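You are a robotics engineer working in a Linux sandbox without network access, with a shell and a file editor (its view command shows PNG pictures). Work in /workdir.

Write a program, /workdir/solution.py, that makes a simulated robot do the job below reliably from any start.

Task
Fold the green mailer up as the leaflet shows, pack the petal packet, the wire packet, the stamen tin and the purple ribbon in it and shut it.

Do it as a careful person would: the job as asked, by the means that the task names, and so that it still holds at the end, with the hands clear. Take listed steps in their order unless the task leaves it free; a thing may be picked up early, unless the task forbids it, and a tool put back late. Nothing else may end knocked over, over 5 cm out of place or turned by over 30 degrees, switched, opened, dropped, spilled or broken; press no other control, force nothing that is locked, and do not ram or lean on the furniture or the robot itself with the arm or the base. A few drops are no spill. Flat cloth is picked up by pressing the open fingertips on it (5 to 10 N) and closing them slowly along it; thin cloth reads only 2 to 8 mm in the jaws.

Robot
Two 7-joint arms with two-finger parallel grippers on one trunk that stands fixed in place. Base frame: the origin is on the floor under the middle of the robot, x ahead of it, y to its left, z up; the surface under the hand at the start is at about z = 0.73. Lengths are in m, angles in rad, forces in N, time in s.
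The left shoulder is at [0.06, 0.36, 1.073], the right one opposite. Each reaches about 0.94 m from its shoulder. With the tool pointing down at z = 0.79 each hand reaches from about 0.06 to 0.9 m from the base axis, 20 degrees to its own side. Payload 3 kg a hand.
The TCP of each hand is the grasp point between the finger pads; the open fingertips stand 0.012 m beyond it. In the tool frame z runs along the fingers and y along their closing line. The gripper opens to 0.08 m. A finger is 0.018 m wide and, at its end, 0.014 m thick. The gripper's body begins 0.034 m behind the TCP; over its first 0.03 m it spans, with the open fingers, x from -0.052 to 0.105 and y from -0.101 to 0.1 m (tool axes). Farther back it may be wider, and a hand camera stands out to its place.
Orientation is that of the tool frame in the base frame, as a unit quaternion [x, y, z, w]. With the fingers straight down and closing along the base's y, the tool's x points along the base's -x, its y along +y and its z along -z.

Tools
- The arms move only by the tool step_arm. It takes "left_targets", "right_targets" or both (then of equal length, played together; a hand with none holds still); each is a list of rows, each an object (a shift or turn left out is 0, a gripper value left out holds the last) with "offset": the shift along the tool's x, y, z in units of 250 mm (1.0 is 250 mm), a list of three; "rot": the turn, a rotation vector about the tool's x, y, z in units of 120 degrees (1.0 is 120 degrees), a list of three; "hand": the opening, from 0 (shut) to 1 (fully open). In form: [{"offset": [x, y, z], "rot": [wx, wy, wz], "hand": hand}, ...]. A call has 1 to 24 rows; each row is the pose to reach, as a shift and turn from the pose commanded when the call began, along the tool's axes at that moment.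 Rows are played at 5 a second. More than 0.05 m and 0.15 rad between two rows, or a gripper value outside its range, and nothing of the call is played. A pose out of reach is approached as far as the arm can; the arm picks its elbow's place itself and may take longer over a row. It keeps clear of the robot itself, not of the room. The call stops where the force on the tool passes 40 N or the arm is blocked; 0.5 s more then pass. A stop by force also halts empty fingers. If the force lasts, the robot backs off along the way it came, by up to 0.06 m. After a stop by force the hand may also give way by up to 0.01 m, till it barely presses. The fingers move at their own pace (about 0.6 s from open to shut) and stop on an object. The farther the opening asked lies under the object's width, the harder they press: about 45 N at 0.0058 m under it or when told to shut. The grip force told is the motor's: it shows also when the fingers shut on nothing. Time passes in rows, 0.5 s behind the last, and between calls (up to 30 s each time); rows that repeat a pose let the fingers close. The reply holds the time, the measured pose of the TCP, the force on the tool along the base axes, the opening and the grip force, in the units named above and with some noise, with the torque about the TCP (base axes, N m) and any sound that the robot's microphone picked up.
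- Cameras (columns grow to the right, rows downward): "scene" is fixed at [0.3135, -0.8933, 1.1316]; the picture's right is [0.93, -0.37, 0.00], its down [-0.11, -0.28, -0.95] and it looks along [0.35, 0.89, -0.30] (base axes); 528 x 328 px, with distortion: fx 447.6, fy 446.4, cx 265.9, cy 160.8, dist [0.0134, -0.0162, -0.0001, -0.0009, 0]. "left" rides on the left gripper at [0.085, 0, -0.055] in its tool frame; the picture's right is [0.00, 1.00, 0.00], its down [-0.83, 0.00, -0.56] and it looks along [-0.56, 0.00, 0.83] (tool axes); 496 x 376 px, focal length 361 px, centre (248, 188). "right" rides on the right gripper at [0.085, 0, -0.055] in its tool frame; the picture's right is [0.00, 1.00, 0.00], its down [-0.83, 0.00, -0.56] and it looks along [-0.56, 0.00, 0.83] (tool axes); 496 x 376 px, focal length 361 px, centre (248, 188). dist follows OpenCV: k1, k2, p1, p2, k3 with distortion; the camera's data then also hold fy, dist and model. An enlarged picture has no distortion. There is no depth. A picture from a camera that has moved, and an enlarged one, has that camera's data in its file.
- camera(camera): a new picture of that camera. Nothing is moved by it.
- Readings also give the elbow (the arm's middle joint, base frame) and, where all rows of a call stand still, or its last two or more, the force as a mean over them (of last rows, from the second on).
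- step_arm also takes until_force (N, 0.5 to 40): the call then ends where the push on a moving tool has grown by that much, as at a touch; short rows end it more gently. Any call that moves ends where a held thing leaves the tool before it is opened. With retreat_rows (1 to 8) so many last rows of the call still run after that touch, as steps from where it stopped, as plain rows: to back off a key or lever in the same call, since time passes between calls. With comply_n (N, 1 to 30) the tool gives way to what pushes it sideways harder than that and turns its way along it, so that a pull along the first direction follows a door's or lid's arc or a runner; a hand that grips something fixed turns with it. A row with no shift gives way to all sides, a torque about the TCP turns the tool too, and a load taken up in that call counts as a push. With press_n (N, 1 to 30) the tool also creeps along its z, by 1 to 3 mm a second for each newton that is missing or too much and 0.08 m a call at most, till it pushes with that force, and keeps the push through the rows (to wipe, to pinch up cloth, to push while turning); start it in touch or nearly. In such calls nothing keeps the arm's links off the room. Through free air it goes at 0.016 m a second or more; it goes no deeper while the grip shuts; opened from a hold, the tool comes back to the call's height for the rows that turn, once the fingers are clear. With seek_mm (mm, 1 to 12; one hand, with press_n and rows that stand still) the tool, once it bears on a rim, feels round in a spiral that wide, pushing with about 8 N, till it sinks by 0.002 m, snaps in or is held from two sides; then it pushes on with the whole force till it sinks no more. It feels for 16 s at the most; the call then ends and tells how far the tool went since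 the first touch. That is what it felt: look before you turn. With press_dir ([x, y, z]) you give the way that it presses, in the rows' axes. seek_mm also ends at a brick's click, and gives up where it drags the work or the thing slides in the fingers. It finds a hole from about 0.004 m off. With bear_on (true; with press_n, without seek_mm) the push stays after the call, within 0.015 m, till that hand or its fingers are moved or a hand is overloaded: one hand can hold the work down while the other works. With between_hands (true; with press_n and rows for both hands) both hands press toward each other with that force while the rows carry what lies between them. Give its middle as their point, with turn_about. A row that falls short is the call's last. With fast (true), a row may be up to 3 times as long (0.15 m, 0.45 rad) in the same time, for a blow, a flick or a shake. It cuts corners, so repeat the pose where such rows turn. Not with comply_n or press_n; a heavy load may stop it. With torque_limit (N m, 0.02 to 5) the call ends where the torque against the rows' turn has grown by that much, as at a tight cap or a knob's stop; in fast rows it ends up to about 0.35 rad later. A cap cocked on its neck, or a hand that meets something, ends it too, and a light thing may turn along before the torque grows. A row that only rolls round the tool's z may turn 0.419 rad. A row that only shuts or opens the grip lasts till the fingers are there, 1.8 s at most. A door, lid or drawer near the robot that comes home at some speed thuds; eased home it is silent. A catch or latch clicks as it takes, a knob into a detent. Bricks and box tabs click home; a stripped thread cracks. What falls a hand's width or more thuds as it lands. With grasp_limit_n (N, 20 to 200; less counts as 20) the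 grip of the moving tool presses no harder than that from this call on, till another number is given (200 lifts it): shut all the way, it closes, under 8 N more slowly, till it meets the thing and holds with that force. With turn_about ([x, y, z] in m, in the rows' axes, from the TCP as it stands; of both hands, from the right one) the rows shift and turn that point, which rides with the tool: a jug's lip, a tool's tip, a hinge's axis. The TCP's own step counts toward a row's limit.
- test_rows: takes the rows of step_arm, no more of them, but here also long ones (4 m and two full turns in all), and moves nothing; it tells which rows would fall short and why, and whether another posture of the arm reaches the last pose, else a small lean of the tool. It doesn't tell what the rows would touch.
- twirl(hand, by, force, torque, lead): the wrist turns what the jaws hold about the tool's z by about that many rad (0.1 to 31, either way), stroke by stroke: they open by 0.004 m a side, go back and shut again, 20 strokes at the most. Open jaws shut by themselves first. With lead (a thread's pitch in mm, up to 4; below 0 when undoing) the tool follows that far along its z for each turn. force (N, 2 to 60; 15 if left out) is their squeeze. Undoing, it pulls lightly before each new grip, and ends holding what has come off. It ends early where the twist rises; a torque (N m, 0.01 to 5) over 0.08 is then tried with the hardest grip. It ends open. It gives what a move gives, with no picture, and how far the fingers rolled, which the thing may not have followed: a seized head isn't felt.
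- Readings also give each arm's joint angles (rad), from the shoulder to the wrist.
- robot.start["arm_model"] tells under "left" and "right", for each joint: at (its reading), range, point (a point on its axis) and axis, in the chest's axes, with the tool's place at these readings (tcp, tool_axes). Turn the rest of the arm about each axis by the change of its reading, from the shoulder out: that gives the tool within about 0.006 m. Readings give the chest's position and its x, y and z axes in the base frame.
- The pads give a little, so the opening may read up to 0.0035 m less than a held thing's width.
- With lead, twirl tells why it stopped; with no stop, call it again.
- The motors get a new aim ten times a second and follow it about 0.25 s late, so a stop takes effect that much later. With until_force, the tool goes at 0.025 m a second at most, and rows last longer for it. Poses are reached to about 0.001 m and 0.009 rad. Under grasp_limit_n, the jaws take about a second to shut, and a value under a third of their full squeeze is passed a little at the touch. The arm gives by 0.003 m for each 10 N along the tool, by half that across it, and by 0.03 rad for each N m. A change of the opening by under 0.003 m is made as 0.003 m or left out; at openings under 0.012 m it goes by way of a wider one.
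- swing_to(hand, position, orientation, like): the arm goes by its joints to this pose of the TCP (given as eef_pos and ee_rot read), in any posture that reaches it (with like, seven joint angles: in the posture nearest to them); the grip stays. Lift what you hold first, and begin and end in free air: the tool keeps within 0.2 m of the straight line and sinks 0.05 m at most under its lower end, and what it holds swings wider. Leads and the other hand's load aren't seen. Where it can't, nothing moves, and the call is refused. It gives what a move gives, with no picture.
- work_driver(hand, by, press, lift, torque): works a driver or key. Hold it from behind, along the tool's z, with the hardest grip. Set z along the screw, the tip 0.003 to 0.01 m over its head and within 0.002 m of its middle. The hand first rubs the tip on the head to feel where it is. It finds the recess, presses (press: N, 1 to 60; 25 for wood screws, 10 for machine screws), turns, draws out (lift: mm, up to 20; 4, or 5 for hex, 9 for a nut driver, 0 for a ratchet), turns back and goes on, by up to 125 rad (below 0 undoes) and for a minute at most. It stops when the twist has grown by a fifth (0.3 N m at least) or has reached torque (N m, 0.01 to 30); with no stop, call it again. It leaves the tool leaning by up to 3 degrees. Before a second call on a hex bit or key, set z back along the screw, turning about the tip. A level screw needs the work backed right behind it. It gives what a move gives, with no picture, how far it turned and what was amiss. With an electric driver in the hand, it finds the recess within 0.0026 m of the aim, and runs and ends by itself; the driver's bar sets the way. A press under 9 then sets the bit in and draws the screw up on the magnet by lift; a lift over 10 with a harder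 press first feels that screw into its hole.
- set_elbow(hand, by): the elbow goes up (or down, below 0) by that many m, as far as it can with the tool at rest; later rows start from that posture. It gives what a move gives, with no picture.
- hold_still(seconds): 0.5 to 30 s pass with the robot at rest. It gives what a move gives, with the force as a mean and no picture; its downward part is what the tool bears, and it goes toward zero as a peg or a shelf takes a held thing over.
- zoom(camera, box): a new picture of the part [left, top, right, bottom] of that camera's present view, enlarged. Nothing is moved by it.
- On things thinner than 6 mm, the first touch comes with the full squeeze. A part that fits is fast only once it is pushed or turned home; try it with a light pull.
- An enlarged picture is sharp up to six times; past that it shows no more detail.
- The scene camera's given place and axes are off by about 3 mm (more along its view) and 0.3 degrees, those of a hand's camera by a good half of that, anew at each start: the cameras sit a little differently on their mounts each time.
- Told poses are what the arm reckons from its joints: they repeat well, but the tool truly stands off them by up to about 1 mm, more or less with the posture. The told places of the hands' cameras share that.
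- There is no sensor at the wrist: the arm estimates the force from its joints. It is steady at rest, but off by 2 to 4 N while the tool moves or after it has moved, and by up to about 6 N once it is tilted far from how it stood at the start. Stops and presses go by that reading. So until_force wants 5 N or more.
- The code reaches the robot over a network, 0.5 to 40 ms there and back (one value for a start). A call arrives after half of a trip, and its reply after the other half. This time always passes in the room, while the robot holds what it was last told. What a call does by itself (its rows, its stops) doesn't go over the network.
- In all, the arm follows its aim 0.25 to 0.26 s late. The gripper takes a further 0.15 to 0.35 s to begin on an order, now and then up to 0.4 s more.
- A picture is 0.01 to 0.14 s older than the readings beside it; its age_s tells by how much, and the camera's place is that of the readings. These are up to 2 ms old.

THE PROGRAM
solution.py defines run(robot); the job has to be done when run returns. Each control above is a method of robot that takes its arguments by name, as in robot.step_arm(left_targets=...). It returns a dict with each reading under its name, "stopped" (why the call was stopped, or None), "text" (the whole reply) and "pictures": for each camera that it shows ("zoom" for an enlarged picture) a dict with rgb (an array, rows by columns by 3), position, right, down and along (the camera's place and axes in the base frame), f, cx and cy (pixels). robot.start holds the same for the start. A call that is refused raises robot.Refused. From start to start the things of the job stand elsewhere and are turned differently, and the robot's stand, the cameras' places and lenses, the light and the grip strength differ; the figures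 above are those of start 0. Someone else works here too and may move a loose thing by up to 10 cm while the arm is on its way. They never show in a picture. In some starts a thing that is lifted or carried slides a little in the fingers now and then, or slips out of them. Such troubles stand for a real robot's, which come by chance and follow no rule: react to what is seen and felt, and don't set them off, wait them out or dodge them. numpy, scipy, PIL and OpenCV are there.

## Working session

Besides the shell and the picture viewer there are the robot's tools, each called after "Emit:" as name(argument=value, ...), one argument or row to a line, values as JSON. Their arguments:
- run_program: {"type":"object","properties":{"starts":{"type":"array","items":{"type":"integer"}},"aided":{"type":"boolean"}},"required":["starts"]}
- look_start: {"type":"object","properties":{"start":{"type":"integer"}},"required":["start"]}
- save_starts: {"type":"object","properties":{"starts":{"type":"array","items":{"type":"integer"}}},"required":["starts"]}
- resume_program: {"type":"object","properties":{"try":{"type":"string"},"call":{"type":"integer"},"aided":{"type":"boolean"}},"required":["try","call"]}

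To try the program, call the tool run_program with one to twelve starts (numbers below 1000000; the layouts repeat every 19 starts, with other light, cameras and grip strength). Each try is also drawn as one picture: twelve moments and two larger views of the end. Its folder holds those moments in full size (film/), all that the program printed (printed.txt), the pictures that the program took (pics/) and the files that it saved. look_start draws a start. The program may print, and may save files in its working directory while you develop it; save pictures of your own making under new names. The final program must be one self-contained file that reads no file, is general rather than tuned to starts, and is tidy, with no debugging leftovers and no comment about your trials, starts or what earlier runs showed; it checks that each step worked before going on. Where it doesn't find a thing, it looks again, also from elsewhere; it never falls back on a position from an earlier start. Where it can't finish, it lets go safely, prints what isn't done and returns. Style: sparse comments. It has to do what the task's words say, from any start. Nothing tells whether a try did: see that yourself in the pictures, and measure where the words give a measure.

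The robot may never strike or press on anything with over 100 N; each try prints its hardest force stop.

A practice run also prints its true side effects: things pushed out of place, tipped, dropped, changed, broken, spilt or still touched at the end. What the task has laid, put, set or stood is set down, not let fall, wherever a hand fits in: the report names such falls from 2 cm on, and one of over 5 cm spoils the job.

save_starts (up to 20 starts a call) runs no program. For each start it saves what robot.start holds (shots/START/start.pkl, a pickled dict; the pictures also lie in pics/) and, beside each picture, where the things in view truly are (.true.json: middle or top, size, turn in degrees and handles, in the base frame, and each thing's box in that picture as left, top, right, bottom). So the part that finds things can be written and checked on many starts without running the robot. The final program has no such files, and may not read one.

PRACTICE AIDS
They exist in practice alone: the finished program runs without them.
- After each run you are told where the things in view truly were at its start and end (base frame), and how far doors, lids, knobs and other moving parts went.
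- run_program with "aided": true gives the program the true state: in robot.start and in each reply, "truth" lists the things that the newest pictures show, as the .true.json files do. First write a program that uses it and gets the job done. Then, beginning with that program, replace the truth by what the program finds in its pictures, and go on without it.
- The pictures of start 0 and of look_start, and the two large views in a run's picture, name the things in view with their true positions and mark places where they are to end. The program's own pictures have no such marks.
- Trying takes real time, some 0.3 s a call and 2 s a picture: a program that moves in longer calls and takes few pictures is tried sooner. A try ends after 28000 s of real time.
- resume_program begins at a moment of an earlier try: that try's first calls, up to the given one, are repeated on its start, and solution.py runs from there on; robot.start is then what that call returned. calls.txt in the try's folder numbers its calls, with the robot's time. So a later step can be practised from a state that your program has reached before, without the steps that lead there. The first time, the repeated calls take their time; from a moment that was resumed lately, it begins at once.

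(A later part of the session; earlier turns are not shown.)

Emit:
run_program(
  starts=[3,10,11,6,13,8],
  aided=true,
)

```text
start 3: the program ran to its end; ended at 48 s after 33 calls; force stops 1, the hardest at 40 N; side effects: none; picture: runs/071_start3/film.png
truly, at the start (base frame, m): green mailer middle [0.59, -0.29, 0.731], turned -105.0 degrees; petal packet middle [0.742, 0.116, 0.745], turned -96.0 degrees; green mailer inside top [0.594, -0.291, 0.733], turned -105.0 degrees; wire packet middle [0.657, 0.125, 0.744], turned -96.0 degrees; stamen tin middle [0.755, 0.256, 0.745], turned 174.0 degrees; purple ribbon middle [0.671, 0.264, 0.745], turned -6.0 degrees; green mailer front wall middle [0.507, -0.268, 0.731], turned to 0.0 degrees (shut 90.0, open 0.0); green mailer left outer wall middle [0.621, -0.169, 0.731], turned to -0.0 degrees (shut 90.0, open 0.0); green mailer left front ear middle [0.538, -0.155, 0.731], turned to -0.0 degrees (shut 90.0, open 0.0); green mailer back wall middle [0.673, -0.311, 0.731], turned to -0.0 degrees (shut 90.0, open 0.0); green mailer left wall top middle [0.63, -0.137, 0.731], turned to 0.0 degrees (shut 90.0, open 0.0); green mailer left back ear middle [0.701, -0.198, 0.731], turned to 0.0 degrees (shut 90.0, open 0.0); green mailer right outer wall middle [0.558, -0.411, 0.731], turned to -0.0 degrees (shut 90.0, open 0.0); green mailer right front ear middle [0.479, -0.382, 0.731], turned to -0.0 degrees (shut 90.0, open 0.0); green mailer left inner wall middle [0.638, -0.107, 0.731], turned to 0.0 degrees (shut 90.0, open 0.0); green mailer right back ear middle [0.642, -0.425, 0.731], turned to 0.0 degrees (shut 90.0, open 0.0)
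truly, at the end (base frame, m): green mailer middle [0.598, -0.293, 0.732], turned -104.0 degrees; petal packet middle [0.742, 0.116, 0.745], turned -96.0 degrees; green mailer inside top [0.602, -0.294, 0.733], turned -104.0 degrees; wire packet middle [0.657, 0.125, 0.744], turned -96.0 degrees; stamen tin middle [0.755, 0.256, 0.745], turned 174.0 degrees; purple ribbon middle [0.671, 0.264, 0.745], turned -6.0 degrees; green mailer left inner wall middle [0.644, -0.109, 0.732], turned to -0.0 degrees (shut 90.0, open 0.0); green mailer right inner wall middle [0.552, -0.476, 0.733], turned to -0.1 degrees (shut 90.0, open 0.0); green mailer left wall top middle [0.637, -0.14, 0.732], turned to -0.0 degrees (shut 90.0, open 0.0); green mailer right wall top middle [0.56, -0.445, 0.732], turned to -0.1 degrees (shut 90.0, open 0.0); green mailer left front ear middle [0.546, -0.159, 0.74], turned to -0.0 degrees (shut 90.0, open 0.0); green mailer right back ear middle [0.651, -0.427, 0.732], turned to 0.0 degrees (shut 90.0, open 0.0); green mailer left outer wall middle [0.629, -0.171, 0.732], turned to 0.2 degrees (shut 90.0, open 0.0); green mailer right outer wall middle [0.568, -0.414, 0.732], turned to 0.7 degrees (shut 90.0, open 0.0); green mailer right lid wing middle [0.738, -0.437, 0.732], turned to 0.0 degrees (shut 90.0, open 0.0); green mailer left back ear middle [0.708, -0.199, 0.732], turned to 0.0 degrees (shut 90.0, open 0.0)
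truly, parts that move: green mailer front wall turns from 90 (shut) to 0 (open) degrees: 0 at the start, 0 to 37.5 on the way, 17.1 at the end; green mailer left outer wall turns from 90 (shut) to 0 (open) degrees: -0 at the start, -0 to 0.2 on the way, 0.2 at the end; green mailer left front ear turns from 90 (shut) to 0 (open) degrees: -0 at the start, -0 to -0 on the way, -0 at the end; green mailer back wall turns from 90 (shut) to 0 (open) degrees: -0 at the start, -0 to -0 on the way, -0 at the end; green mailer left wall top turns from 90 (shut) to 0 (open) degrees: 0 at the start, 0 to 0 on the way, -0 at the end; green mailer left back ear turns from 90 (shut) to 0 (open) degrees: 0 at the start, 0 to 0 on the way, 0 at the end; green mailer right outer wall turns from 90 (shut) to 0 (open) degrees: -0 at the start, -0 to 0.8 on the way, 0.7 at the end; green mailer right front ear turns from 90 (shut) to 0 (open) degrees: -0 at the start, -0 to -0 on the way, 0 at the end
[14] SETBACK in pinch a hand was stopped: stopped in row 7 (right hand): the force on the tool passed its limit at 40 N (the reading t=19 R[0,-1,1] off(6.1,0.2,0.2) 
1 tries 17.1

start 10: the program ran to its end; ended at 92 s after 53 calls; force stops 0; side effects: none; picture: runs/071_start10/film.png
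truly, at the start (base frame, m): green mailer middle [0.482, -0.216, 0.731], turned -56.0 degrees; petal packet middle [0.577, 0.074, 0.745], turned 171.0 degrees; green mailer inside top [0.485, -0.214, 0.733], turned -56.0 degrees; wire packet middle [0.59, 0.158, 0.744], turned 171.0 degrees; stamen tin middle [0.716, 0.052, 0.745], turned 81.0 degrees; purple ribbon middle [0.729, 0.136, 0.745], turned -99.0 degrees; green mailer right outer wall middle [0.551, -0.32, 0.731], turned to -0.0 degrees (shut 90.0, open 0.0); parts board middle [0.643, 0.104, 0.733], turned 81.0 degrees; green mailer right front ear middle [0.477, -0.36, 0.731], turned to -0.0 degrees (shut 90.0, open 0.0); green mailer right wall top middle [0.569, -0.347, 0.731], turned to 0.0 degrees (shut 90.0, open 0.0); green mailer right inner wall middle [0.587, -0.373, 0.731], turned to 0.0 degrees (shut 90.0, open 0.0); green mailer front wall middle [0.411, -0.263, 0.731], turned to 0.0 degrees (shut 90.0, open 0.0); green mailer right back ear middle [0.617, -0.267, 0.731], turned to 0.0 degrees (shut 90.0, open 0.0); green mailer back wall middle [0.553, -0.168, 0.731], turned to -0.0 degrees (shut 90.0, open 0.0); green mailer left lid wing middle [0.565, -0.033, 0.731], turned to 0.0 degrees (shut 90.0, open 0.0); green mailer right lid wing middle [0.682, -0.209, 0.731], turned to 0.0 degrees (shut 90.0, open 0.0)
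truly, at the end (base frame, m): green mailer middle [0.492, -0.199, 0.732], turned -58.0 degrees; petal packet middle [0.577, 0.074, 0.745], turned 171.0 degrees; green mailer inside top [0.496, -0.197, 0.733], turned -58.0 degrees; wire packet middle [0.59, 0.158, 0.744], turned 171.0 degrees; stamen tin middle [0.716, 0.052, 0.745], turned 81.0 degrees; purple ribbon middle [0.729, 0.136, 0.745], turned -99.0 degrees; green mailer left lid wing middle [0.581, -0.019, 0.732], turned to 0.0 degrees (shut 90.0, open 0.0); green mailer right front ear middle [0.485, -0.342, 0.741], turned to 0.0 degrees (shut 90.0, open 0.0); green mailer left back ear middle [0.501, -0.055, 0.732], turned to 0.0 degrees (shut 90.0, open 0.0); green mailer right inner wall middle [0.593, -0.36, 0.732], turned to -0.0 degrees (shut 90.0, open 0.0); green mailer right wall top middle [0.576, -0.333, 0.732], turned to -0.0 degrees (shut 90.0, open 0.0); parts board middle [0.643, 0.104, 0.733], turned 81.0 degrees; green mailer right outer wall middle [0.559, -0.305, 0.732], turned to 0.0 degrees (shut 90.0, open 0.0); green mailer left inner wall middle [0.392, -0.039, 0.732], turned to -0.2 degrees (shut 90.0, open 0.0); green mailer left wall top middle [0.409, -0.066, 0.732], turned to -0.2 degrees (shut 90.0, open 0.0); green mailer left outer wall middle [0.426, -0.093, 0.732], turned to 0.3 degrees (shut 90.0, open 0.0)
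truly, parts that move: green mailer right outer wall turns from 90 (shut) to 0 (open) degrees: -0 at the start, -0 to 0.6 on the way, 0 at the end; green mailer right front ear turns from 90 (shut) to 0 (open) degrees: -0 at the start, -0 to -0 on the way, 0 at the end; green mailer right wall top turns from 90 (shut) to 0 (open) degrees: 0 at the start, -0.1 to 0 on the way, -0 at the end; green mailer right inner wall turns from 90 (shut) to 0 (open) degrees: 0 at the start, 0 to 0 on the way, -0 at the end; green mailer front wall turns from 90 (shut) to 0 (open) degrees: 0 at the start, 0 to 42.5 on the way, 20.7 at the end; green mailer right back ear turns from 90 (shut) to 0 (open) degrees: 0 at the start, 0 to 0 on the way, 0 at the end; green mailer back wall turns from 90 (shut) to 0 (open) degrees: -0 at the start, -0.1 to 0.2 on the way, 0 at the end; green mailer left lid wing turns from 90 (shut) to 0 (open) degrees: 0 at the start, 0 to 0 on the way, 0 at the end
3 tries 20.7

start 11: the program ran to its end; ended at 56 s after 35 calls; force stops 0; side effects: none; picture: runs/071_start11/film.png
truly, at the start (base frame, m): green mailer middle [0.581, -0.259, 0.731], turned -125.0 degrees; petal packet middle [0.578, 0.128, 0.745], turned -105.0 degrees; green mailer inside top [0.584, -0.261, 0.733], turned -125.0 degrees; wire packet middle [0.496, 0.149, 0.744], turned -105.0 degrees; stamen tin middle [0.613, 0.263, 0.745], turned 165.0 degrees; purple ribbon middle [0.531, 0.285, 0.745], turned -15.0 degrees; green mailer front wall middle [0.511, -0.21, 0.731], turned to 0.0 degrees (shut 90.0, open 0.0); green mailer left outer wall middle [0.652, -0.156, 0.731], turned to -0.0 degrees (shut 90.0, open 0.0); green mailer left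 front ear middle [0.579, -0.114, 0.731], turned to -0.0 degrees (shut 90.0, open 0.0); green mailer back wall middle [0.651, -0.308, 0.731], turned to -0.0 degrees (shut 90.0, open 0.0); green mailer left wall top middle [0.671, -0.13, 0.731], turned to 0.0 degrees (shut 90.0, open 0.0); green mailer left back ear middle [0.717, -0.211, 0.731], turned to 0.0 degrees (shut 90.0, open 0.0); green mailer right outer wall middle [0.509, -0.361, 0.731], turned to -0.0 degrees (shut 90.0, open 0.0); green mailer right front ear middle [0.445, -0.307, 0.731], turned to -0.0 degrees (shut 90.0, open 0.0); green mailer left inner wall middle [0.689, -0.103, 0.731], turned to 0.0 degrees (shut 90.0, open 0.0); parts board middle [0.554, 0.196, 0.733], turned 165.0 degrees
truly, at the end (base frame, m): green mailer middle [0.586, -0.265, 0.732], turned -124.0 degrees; petal packet middle [0.578, 0.128, 0.745], turned -105.0 degrees; green mailer inside top [0.589, -0.267, 0.733], turned -124.0 degrees; wire packet middle [0.496, 0.149, 0.744], turned -105.0 degrees; stamen tin middle [0.613, 0.263, 0.745], turned 165.0 degrees; purple ribbon middle [0.531, 0.285, 0.745], turned -15.0 degrees; green mailer right lid wing middle [0.667, -0.448, 0.732], turned to 0.0 degrees (shut 90.0, open 0.0); green mailer left front ear middle [0.583, -0.121, 0.74], turned to -0.0 degrees (shut 90.0, open 0.0); green mailer right back ear middle [0.589, -0.409, 0.732], turned to 0.0 degrees (shut 90.0, open 0.0); green mailer left inner wall middle [0.692, -0.109, 0.732], turned to -0.0 degrees (shut 90.0, open 0.0); green mailer left wall top middle [0.674, -0.135, 0.732], turned to -0.1 degrees (shut 90.0, open 0.0); green mailer left outer wall middle [0.656, -0.162, 0.732], turned to 0.2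 degrees (shut 90.0, open 0.0); green mailer right inner wall middle [0.479, -0.421, 0.732], turned to -0.0 degrees (shut 90.0, open 0.0); green mailer right wall top middle [0.497, -0.395, 0.732], turned to -0.1 degrees (shut 90.0, open 0.0); green mailer right outer wall middle [0.515, -0.368, 0.732], turned to 0.6 degrees (shut 90.0, open 0.0); green mailer lid middle [0.726, -0.36, 0.731], turned to 0.0 degrees (shut 90.0, open 0.0)
truly, parts that move: green mailer front wall turns from 90 (shut) to 0 (open) degrees: 0 at the start, 0 to 38 on the way, 17.4 at the end; green mailer left outer wall turns from 90 (shut) to 0 (open) degrees: -0 at the start, -0 to 0.3 on the way, 0.2 at the end; green mailer left front ear turns from 90 (shut) to 0 (open) degrees: -0 at the start, -0 to -0 on the way, -0 at the end; green mailer back wall turns from 90 (shut) to 0 (open) degrees: -0 at the start, -0 to -0 on the way, -0 at the end; green mailer left wall top turns from 90 (shut) to 0 (open) degrees: 0 at the start, -0.1 to 0 on the way, -0.1 at the end; green mailer left back ear turns from 90 (shut) to 0 (open) degrees: 0 at the start, 0 to 0 on the way, 0 at the end; green mailer right outer wall turns from 90 (shut) to 0 (open) degrees: -0 at the start, -0 to 0.9 on the way, 0.6 at the end; green mailer right front ear turns from 90 (shut) to 0 (open) degrees: -0 at the start, -0 to -0 on the way, 0 at the end
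2 tries 17.4

start 6: the program ran to its end; ended at 79 s after 52 calls; force stops 1, the hardest at 40 N; side effects: none; picture: runs/071_start6/film.png
truly, at the start (base frame, m): green mailer middle [0.364, -0.179, 0.731], turned -81.0 degrees; petal packet middle [0.659, 0.26, 0.745], turned -79.0 degrees; green mailer inside top [0.368, -0.178, 0.733], turned -81.0 degrees; wire packet middle [0.576, 0.243, 0.744], turned -79.0 degrees; stamen tin middle [0.631, 0.398, 0.745], turned -169.0 degrees; purple ribbon middle [0.548, 0.381, 0.745], turned 11.0 degrees; parts board middle [0.608, 0.311, 0.733], turned -169.0 degrees; green mailer left back ear middle [0.428, -0.049, 0.731], turned to 0.0 degrees (shut 90.0, open 0.0); green mailer left outer wall middle [0.344, -0.056, 0.731], turned to -0.0 degrees (shut 90.0, open 0.0); green mailer left wall top middle [0.338, -0.024, 0.731], turned to 0.0 degrees (shut 90.0, open 0.0); green mailer left inner wall middle [0.333, 0.008, 0.731], turned to 0.0 degrees (shut 90.0, open 0.0); green mailer left lid wing middle [0.515, -0.046, 0.731], turned to 0.0 degrees (shut 90.0, open 0.0); green mailer back wall middle [0.449, -0.165, 0.731], turned to -0.0 degrees (shut 90.0, open 0.0); green mailer left front ear middle [0.262, -0.077, 0.731], turned to -0.0 degrees (shut 90.0, open 0.0); green mailer lid middle [0.531, -0.151, 0.731], turned to -0.0 degrees (shut 90.0, open 0.0); green mailer front wall middle [0.28, -0.193, 0.731], turned to 0.0 degrees (shut 90.0, open 0.0)
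truly, at the end (base frame, m): green mailer middle [0.381, -0.171, 0.732], turned -82.0 degrees; petal packet middle [0.659, 0.26, 0.745], turned -79.0 degrees; green mailer inside top [0.385, -0.171, 0.733], turned -82.0 degrees; wire packet middle [0.576, 0.243, 0.744], turned -79.0 degrees; stamen tin middle [0.631, 0.398, 0.745], turned -169.0 degrees; purple ribbon middle [0.548, 0.381, 0.745], turned 11.0 degrees; green mailer right inner wall middle [0.409, -0.358, 0.732], turned to -0.0 degrees (shut 90.0, open 0.0); green mailer right wall top middle [0.404, -0.327, 0.732], turned to -0.0 degrees (shut 90.0, open 0.0); green mailer left inner wall middle [0.354, 0.016, 0.732], turned to -0.1 degrees (shut 90.0, open 0.0); green mailer left back ear middle [0.447, -0.043, 0.732], turned to 0.4 degrees (shut 90.0, open 0.0); green mailer left wall top middle [0.358, -0.016, 0.732], turned to -0.1 degrees (shut 90.0, open 0.0); green mailer right outer wall middle [0.4, -0.295, 0.732], turned to 0.2 degrees (shut 90.0, open 0.0); green mailer left outer wall middle [0.363, -0.048, 0.732], turned to 0.4 degrees (shut 90.0, open 0.0); green mailer left lid wing middle [0.534, -0.042, 0.732], turned to 0.0 degrees (shut 90.0, open 0.0); green mailer right back ear middle [0.482, -0.275, 0.732], turned to 0.3 degrees (shut 90.0, open 0.0); green mailer right front ear middle [0.317, -0.299, 0.742], turned to -0.0 degrees (shut 90.0, open 0.0)
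truly, parts that move: green mailer left back ear turns from 90 (shut) to 0 (open) degrees: 0 at the start, 0 to 0.4 on the way, 0.4 at the end; green mailer left outer wall turns from 90 (shut) to 0 (open) degrees: -0 at the start, -0 to 0.8 on the way, 0.4 at the end; green mailer left wall top turns from 90 (shut) to 0 (open) degrees: 0 at the start, -0.1 to 0 on the way, -0.1 at the end; green mailer left inner wall turns from 90 (shut) to 0 (open) degrees: 0 at the start, -0.1 to 0 on the way, -0.1 at the end; green mailer left lid wing turns from 90 (shut) to 0 (open) degrees: 0 at the start, 0 to 0 on the way, 0 at the end; green mailer back wall turns from 90 (shut) to 0 (open) degrees: -0 at the start, -0 to -0 on the way, -0 at the end; green mailer left front ear turns from 90 (shut) to 0 (open) degrees: -0 at the start, -0 to -0 on the way, 0 at the end; green mailer lid turns from 90 (shut) to 0 (open) degrees: -0 at the start, -0 to -0 on the way, -0 at the end
[31] SETBACK in pinch a hand was stopped: stopped in row 7 (left hand): the force on the tool passed its limit at 40 N (the readings t=48 L[-2,-1,2] off(8.2,0.8,-0.1) 
2 tries 21.7

start 13: the program ran to its end; ended at 29 s after 20 calls; force stops 0; side effects: none; picture: runs/071_start13/film.png
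truly, at the start (base frame, m): green mailer middle [0.42, -0.12, 0.731], turned -90.0 degrees; petal packet middle [0.396, 0.345, 0.745], turned 83.0 degrees; green mailer inside top [0.424, -0.12, 0.733], turned -90.0 degrees; wire packet middle [0.481, 0.335, 0.744], turned 83.0 degrees; stamen tin middle [0.38, 0.206, 0.745], turned -7.0 degrees; purple ribbon middle [0.464, 0.196, 0.745], turned 173.0 degrees; parts board middle [0.429, 0.281, 0.733], turned -7.0 degrees; green mailer left inner wall middle [0.421, 0.069, 0.731], turned to 0.0 degrees (shut 90.0, open 0.0); green mailer left outer wall middle [0.42, 0.005, 0.731], turned to -0.0 degrees (shut 90.0, open 0.0); green mailer left front ear middle [0.336, -0.003, 0.731], turned to -0.0 degrees (shut 90.0, open 0.0); green mailer front wall middle [0.335, -0.12, 0.731], turned to 0.0 degrees (shut 90.0, open 0.0); green mailer left wall top middle [0.421, 0.037, 0.731], turned to 0.0 degrees (shut 90.0, open 0.0); green mailer left back ear middle [0.505, -0.003, 0.731], turned to 0.0 degrees (shut 90.0, open 0.0); green mailer back wall middle [0.505, -0.121, 0.731], turned to -0.0 degrees (shut 90.0, open 0.0); green mailer right outer wall middle [0.419, -0.245, 0.731], turned to -0.0 degrees (shut 90.0, open 0.0); green mailer right front ear middle [0.335, -0.237, 0.731], turned to -0.0 degrees (shut 90.0, open 0.0)
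truly, at the end (base frame, m): green mailer middle [0.422, -0.119, 0.732], turned -90.0 degrees; petal packet middle [0.396, 0.345, 0.745], turned 83.0 degrees; green mailer inside top [0.426, -0.119, 0.733], turned -90.0 degrees; wire packet middle [0.481, 0.335, 0.744], turned 83.0 degrees; stamen tin middle [0.38, 0.206, 0.745], turned -7.0 degrees; purple ribbon middle [0.464, 0.196, 0.745], turned 173.0 degrees; green mailer left inner wall middle [0.424, 0.07, 0.732], turned to -0.0 degrees (shut 90.0, open 0.0); green mailer right inner wall middle [0.421, -0.308, 0.732], turned to -0.0 degrees (shut 90.0, open 0.0); green mailer left wall top middle [0.423, 0.038, 0.732], turned to -0.0 degrees (shut 90.0, open 0.0); green mailer right wall top middle [0.421, -0.277, 0.732], turned to -0.0 degrees (shut 90.0, open 0.0); green mailer left outer wall middle [0.423, 0.006, 0.732], turned to 0.0 degrees (shut 90.0, open 0.0); green mailer right outer wall middle [0.421, -0.244, 0.732], turned to 0.0 degrees (shut 90.0, open 0.0); green mailer right back ear middle [0.505, -0.237, 0.732], turned to 0.0 degrees (shut 90.0, open 0.0); green mailer left back ear middle [0.507, -0.003, 0.732], turned to 0.0 degrees (shut 90.0, open 0.0); parts board middle [0.429, 0.281, 0.733], turned -7.0 degrees; green mailer left front ear middle [0.34, -0.001, 0.739], turned to 0.0 degrees (shut 90.0, open 0.0)
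truly, parts that move: green mailer left inner wall turns from 90 (shut) to 0 (open) degrees: 0 at the start, 0 to 0 on the way, -0 at the end; green mailer left outer wall turns from 90 (shut) to 0 (open) degrees: -0 at the start, -0 to -0 on the way, 0 at the end; green mailer left front ear turns from 90 (shut) to 0 (open) degrees: -0 at the start, -0 to -0 on the way, 0 at the end; green mailer front wall turns from 90 (shut) to 0 (open) degrees: 0 at the start, 0 to 35.4 on the way, 15.6 at the end; green mailer left wall top turns from 90 (shut) to 0 (open) degrees: 0 at the start, 0 to 0 on the way, -0 at the end; green mailer left back ear turns from 90 (shut) to 0 (open) degrees: 0 at the start, 0 to 0 on the way, 0 at the end; green mailer back wall turns from 90 (shut) to 0 (open) degrees: -0 at the start, -0 to -0 on the way, -0 at the end; green mailer right outer wall turns from 90 (shut) to 0 (open) degrees: -0 at the start, -0 to -0 on the way, 0 at the end
1 tries 15.6

start 8: the program ran to its end; ended at 53 s after 35 calls; force stops 0; side effects: none; picture: runs/071_start8/film.png
truly, at the start (base frame, m): green mailer middle [0.517, -0.173, 0.731], turned -104.0 degrees; petal packet middle [0.739, 0.25, 0.745], turned -11.0 degrees; green mailer inside top [0.521, -0.174, 0.733], turned -104.0 degrees; wire packet middle [0.723, 0.167, 0.744], turned -11.0 degrees; stamen tin middle [0.601, 0.276, 0.745], turned -101.0 degrees; purple ribbon middle [0.586, 0.193, 0.745], turned 79.0 degrees; green mailer back wall middle [0.6, -0.194, 0.731], turned to -0.0 degrees (shut 90.0, open 0.0); green mailer lid middle [0.681, -0.215, 0.731], turned to -0.0 degrees (shut 90.0, open 0.0); green mailer left back ear middle [0.628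, -0.08, 0.731], turned to 0.0 degrees (shut 90.0, open 0.0); green mailer right back ear middle [0.57, -0.308, 0.731], turned to 0.0 degrees (shut 90.0, open 0.0); green mailer left outer wall middle [0.548, -0.052, 0.731], turned to -0.0 degrees (shut 90.0, open 0.0); green mailer front wall middle [0.435, -0.152, 0.731], turned to 0.0 degrees (shut 90.0, open 0.0); green mailer right outer wall middle [0.486, -0.294, 0.731], turned to -0.0 degrees (shut 90.0, open 0.0); green mailer left lid wing middle [0.708, -0.113, 0.731], turned to 0.0 degrees (shut 90.0, open 0.0); green mailer right lid wing middle [0.656, -0.318, 0.731], turned to 0.0 degrees (shut 90.0, open 0.0); green mailer left wall top middle [0.556, -0.021, 0.731], turned to 0.0 degrees (shut 90.0, open 0.0)
truly, at the end (base frame, m): green mailer middle [0.529, -0.174, 0.732], turned -105.0 degrees; petal packet middle [0.739, 0.25, 0.745], turned -11.0 degrees; green mailer inside top [0.533, -0.175, 0.733], turned -105.0 degrees; wire packet middle [0.723, 0.167, 0.744], turned -11.0 degrees; stamen tin middle [0.601, 0.276, 0.745], turned -101.0 degrees; purple ribbon middle [0.586, 0.193, 0.745], turned 79.0 degrees; green mailer left inner wall middle [0.577, 0.009, 0.732], turned to 0.0 degrees (shut 90.0, open 0.0); green mailer left wall top middle [0.569, -0.022, 0.732], turned to 0.0 degrees (shut 90.0, open 0.0); green mailer right inner wall middle [0.48, -0.357, 0.732], turned to -0.1 degrees (shut 90.0, open 0.0); green mailer right back ear middle [0.58, -0.309, 0.732], turned to 0.2 degrees (shut 90.0, open 0.0); green mailer right wall top middle [0.488, -0.326, 0.732], turned to -0.1 degrees (shut 90.0, open 0.0); green mailer left outer wall middle [0.561, -0.053, 0.732], turned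 to 0.4 degrees (shut 90.0, open 0.0); green mailer left front ear middle [0.478, -0.039, 0.739], turned to 0.5 degrees (shut 90.0, open 0.0); green mailer right lid wing middle [0.666, -0.32, 0.732], turned to 0.1 degrees (shut 90.0, open 0.0); green mailer right outer wall middle [0.497, -0.295, 0.732], turned to 0.1 degrees (shut 90.0, open 0.0); green mailer left back ear middle [0.64, -0.082, 0.732], turned to 0.0 degrees (shut 90.0, open 0.0)
truly, parts that move: green mailer back wall turns from 90 (shut) to 0 (open) degrees: -0 at the start, -0 to -0 on the way, -0 at the end; green mailer lid turns from 90 (shut) to 0 (open) degrees: -0 at the start, -0 to -0 on the way, -0 at the end; green mailer left back ear turns from 90 (shut) to 0 (open) degrees: 0 at the start, 0 to 0 on the way, 0 at the end; green mailer right back ear turns from 90 (shut) to 0 (open) degrees: 0 at the start, 0 to 0.2 on the way, 0.2 at the end; green mailer left outer wall turns from 90 (shut) to 0 (open) degrees: -0 at the start, -0 to 0.7 on the way, 0.4 at the end; green mailer front wall turns from 90 (shut) to 0 (open) degrees: 0 at the start, 0 to 35.4 on the way, 15.5 at the end; green mailer right outer wall turns from 90 (shut) to 0 (open) degrees: -0 at the start, -0 to 0.2 on the way, 0.1 at the end; green mailer left lid wing turns from 90 (shut) to 0 (open) degrees: 0 at the start, 0 to 0 on the way, 0 at the end
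2 tries 15.5
```

```bash
cd /workdir; ls; wc -l dev/*.py; cat dev/b; cat dev/core.py
```

```text
__pycache__
dev
pics
runs
shots
solution.py
start0
  110 dev/aid.py
  180 dev/core.py
   35 dev/dry.py
   20 dev/e1.py
   43 dev/e10.py
   24 dev/e2.py
   30 dev/e3.py
   27 dev/e4.py
   32 dev/e5.py
   31 dev/e6.py
   30 dev/e7.py
   27 dev/e8.py
   10 dev/e9.py
  198 dev/eyes.py
   99 dev/geo.py
  364 dev/job.py
   48 dev/kin.py
   79 dev/lib0.py
   12 dev/lib1.py
   48 dev/main.py
   49 dev/model.py
   11 dev/off.py
   45 dev/sv.py
   65 dev/x1.py
   38 dev/x2.py
    2 dev/x3.py
    7 dev/x4.py
   29 dev/x5.py
    5 dev/x6.py
   39 dev/x7.py
 1737 total
#!/bin/bash
cd /workdir; (cat dev/core.py dev/model.py dev/eyes.py dev/job.py dev/aid.py dev/main.py $2; echo "STEPS=[$1]") > solution.py; python3 -m py_compile solution.py
"""Fold the green mailer, pack the four things into it and shut it.

Lengths are in mm and angles in degrees. The mailer's frame has its origin on the table under the middle of
the floor panel, u toward the lid, v to the left and z up.
"""
import re
from collections import namedtuple

import cv2
import numpy as np
from scipy import ndimage
from scipy.spatial.transform import Rotation

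HANDS = ('left', 'right')
DOWN = np.diag([-1., 1., -1.])
MIRROR = np.diag([1., -1., 1.])
UP = np.array([0., 0., 1.])
CARD = 3.
TABLE = 730.
CAMERA = (85, 0, -55)
SHOULDERS = {'left': np.array([60., 360., 1073.]), 'right': np.array([60., -360., 1073.])}
POSTURES = {'left': np.array([.5, 0, 0, 2.1, .3, .9, -1.2]), 'right': np.array([-.4, 0, 0, 2.2, .3, 1.1, -2.1])}

Pose = namedtuple('Pose', 'p R gap')


class Setback(Exception):
    """A step did not have its effect."""


def vec(*a):
    return np.array(a, float)


def cs(angle):
    return np.cos(np.radians(angle)), np.sin(np.radians(angle))


def turn(axis, angle):
    x, y, z = axis
    K = np.array([[0, -z, y], [z, 0, -x], [-y, x, 0.]])
    c, s = cs(angle)
    return np.eye(3) + s * K + (1 - c) * K @ K


def attitude(yaw, back=0., left=0.):
    """Fingers down, camera toward -u, then turned by yaw and leant with the wrist toward +u and +v."""
    return turn((0, 1, 0), back) @ turn((1, 0, 0), -left) @ turn(UP, yaw) @ DOWN


def place(point, R, gap=0., spot=(0, 0, 12)):
    """The pose that brings a spot of the tool to a point."""
    return Pose(vec(*point) - R @ vec(*spot), R, gap)


def shifted(pose, *by, gap=None):
    return Pose(pose.p + vec(*by), pose.R, pose.gap if gap is None else gap)


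def drawn_back(pose, by, gap=None):
    return shifted(pose, *(-by * pose.R[:, 2]), gap=gap)


def tip_corners(pose, fingers=(1, -1)):
    corners = [(x, f * (pose.gap / 2 + y), z) for f in fingers for y in (0, 13)
               for x, z in ((-9, 8), (-6, 12), (6, 12), (9, 8))]
    return pose.p + np.array(corners) @ pose.R.T


def against(pose, point, normal, fingers=(1, -1)):
    """The pose moved along a plane's normal until the fingertips just touch the plane."""
    return shifted(pose, *(-((tip_corners(pose, fingers) - point) @ normal).min() * normal))


def at_height(pose, z):
    return against(pose, z * UP, UP)


def lean_and_yaw(R, hand):
    """Splits an attitude, with the yaw counted within the range of that hand's wrist."""
    axis = np.cross(UP, -R[:, 2])
    size = np.linalg.norm(axis)
    lean = axis * np.arctan2(size, -R[2, 2]) / max(size, 1e-9)
    flat = Rotation.from_rotvec(-lean).as_matrix() @ R @ DOWN
    middle = -80 if hand == 'left' else 70
    return lean, (np.degrees(np.arctan2(flat[1, 0], flat[0, 0])) - middle + 180) % 360 - 180 + middle


class Arms:
    """The robot's two hands, in the base frame."""

    def __init__(self, robot):
        self.robot = robot
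        self.reply = robot.start
        self.sounds = []
        self.aim = {h: self.pose(h) for h in HANDS}

    def call(self, control, **arguments):
        reply = getattr(self.robot, control)(**arguments)
        if 'left_eef_pos' in reply:
            self.reply = reply
            self.sounds += re.findall('click|thud', ''.join(re.findall('heard: .*', reply['text'])))
        return reply

    def pose(self, hand):
        r = self.reply
        return Pose(vec(*r[hand + '_eef_pos']) * 1e3, Rotation.from_quat(r[hand + '_ee_rot']).as_matrix(),
                    r[hand + '_gripper_width'] * 1e3)

    def force(self, hand):
        return vec(*self.reply[hand + '_contact_force'])

    def joints(self, hand):
        return vec(*self.reply[hand + '_joint angles'])

    def check(self, hand):
        if np.linalg.norm(self.aim[hand].p - self.pose(hand).p) > 9 + .5 * np.linalg.norm(self.force(hand)):
            raise Setback('the %s hand fell short' % hand)

    def swing(self, hand, pose, like):
        try:
            self.call('swing_to', hand=hand, position=(pose.p / 1e3).tolist(),
                      orientation=Rotation.from_matrix(pose.R).as_quat().tolist(), like=like.tolist())
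        except self.robot.Refused:
            return
        self.aim[hand] = pose

    def settle(self, hand):
        """Takes up a difference between a free hand's aim and its place, such as a stop leaves."""
        self.check(hand)
        aim, pose = self.aim[hand], self.pose(hand)
        if np.linalg.norm(aim.p - pose.p) > 1.6 or Rotation.from_matrix(aim.R.T @ pose.R).magnitude() > .012:
            self.aim[hand] = pose._replace(gap=aim.gap)

    def wait(self, seconds):
        self.call('hold_still', seconds=seconds)

    def rows(self, hand, way, step):
        rows, last = [], self.aim[hand]
        for pose in way:
            (lean0, yaw0), (lean1, yaw1) = lean_and_yaw(last.R, hand), lean_and_yaw(pose.R, hand)
            angle = np.hypot(np.degrees(np.linalg.norm(lean1 - lean0)), yaw1 - yaw0)
            n = max(1, int(np.ceil(max(np.linalg.norm(pose.p - last.p) / step, angle / 8))))
            for t in np.arange(1, n + 1) / n:
                R = Rotation.from_rotvec(lean0 + t * (lean1 - lean0)).as_matrix() @ turn(UP, yaw0 + t * (yaw1 - yaw0))
                rows.append(Pose(last.p + t * (pose.p - last.p), R @ DOWN, last.gap + t * (pose.gap - last.gap)))
            last = pose
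        return rows

    def move(self, ways, step=45., slips=False, exact=True, **options):
        """Plays each hand's list of poses; raises Setback where a hand is stopped or falls short."""
        plan = {h: self.rows(h, way, step) for h, way in ways.items()}
        n = max(map(len, plan.values()))
        plan = {h: rows + rows[-1:] * (n - len(rows)) for h, rows in plan.items()}
        first = 0
        while first < n:
            targets = {}
            for h, rows in plan.items():
                p, R, _ = self.aim[h]
                targets[h + '_targets'] = [
                    {'offset': (R.T @ (row.p - p) / 250).tolist(),
                     'rot': (np.degrees(Rotation.from_matrix(R.T @ row.R).as_rotvec()) / 120).tolist(),
                     'hand': float(np.clip(row.gap / 80, 0, 1))} for row in rows[first:first + 20]]
            stopped = self.call('step_arm', **targets, **options)['stopped']
            for h, rows in plan.items():
                self.aim[h] = rows[first:first + 20][-1]
            if stopped:
                for h in HANDS if 'now the measured' in stopped else plan:
                    self.aim[h] = self.pose(h)._replace(gap=self.aim[h].gap)
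                if slips and 'held thing left' in stopped:
                    first += int(re.search(r'row (\d+)', stopped)[1]) - 1
                    slips += 1
                    if slips < 6:
                        continue
                raise Setback('a hand was stopped: ' + stopped[:90])
            for h in plan if exact else ():
                self.check(h)
            first += 20
```

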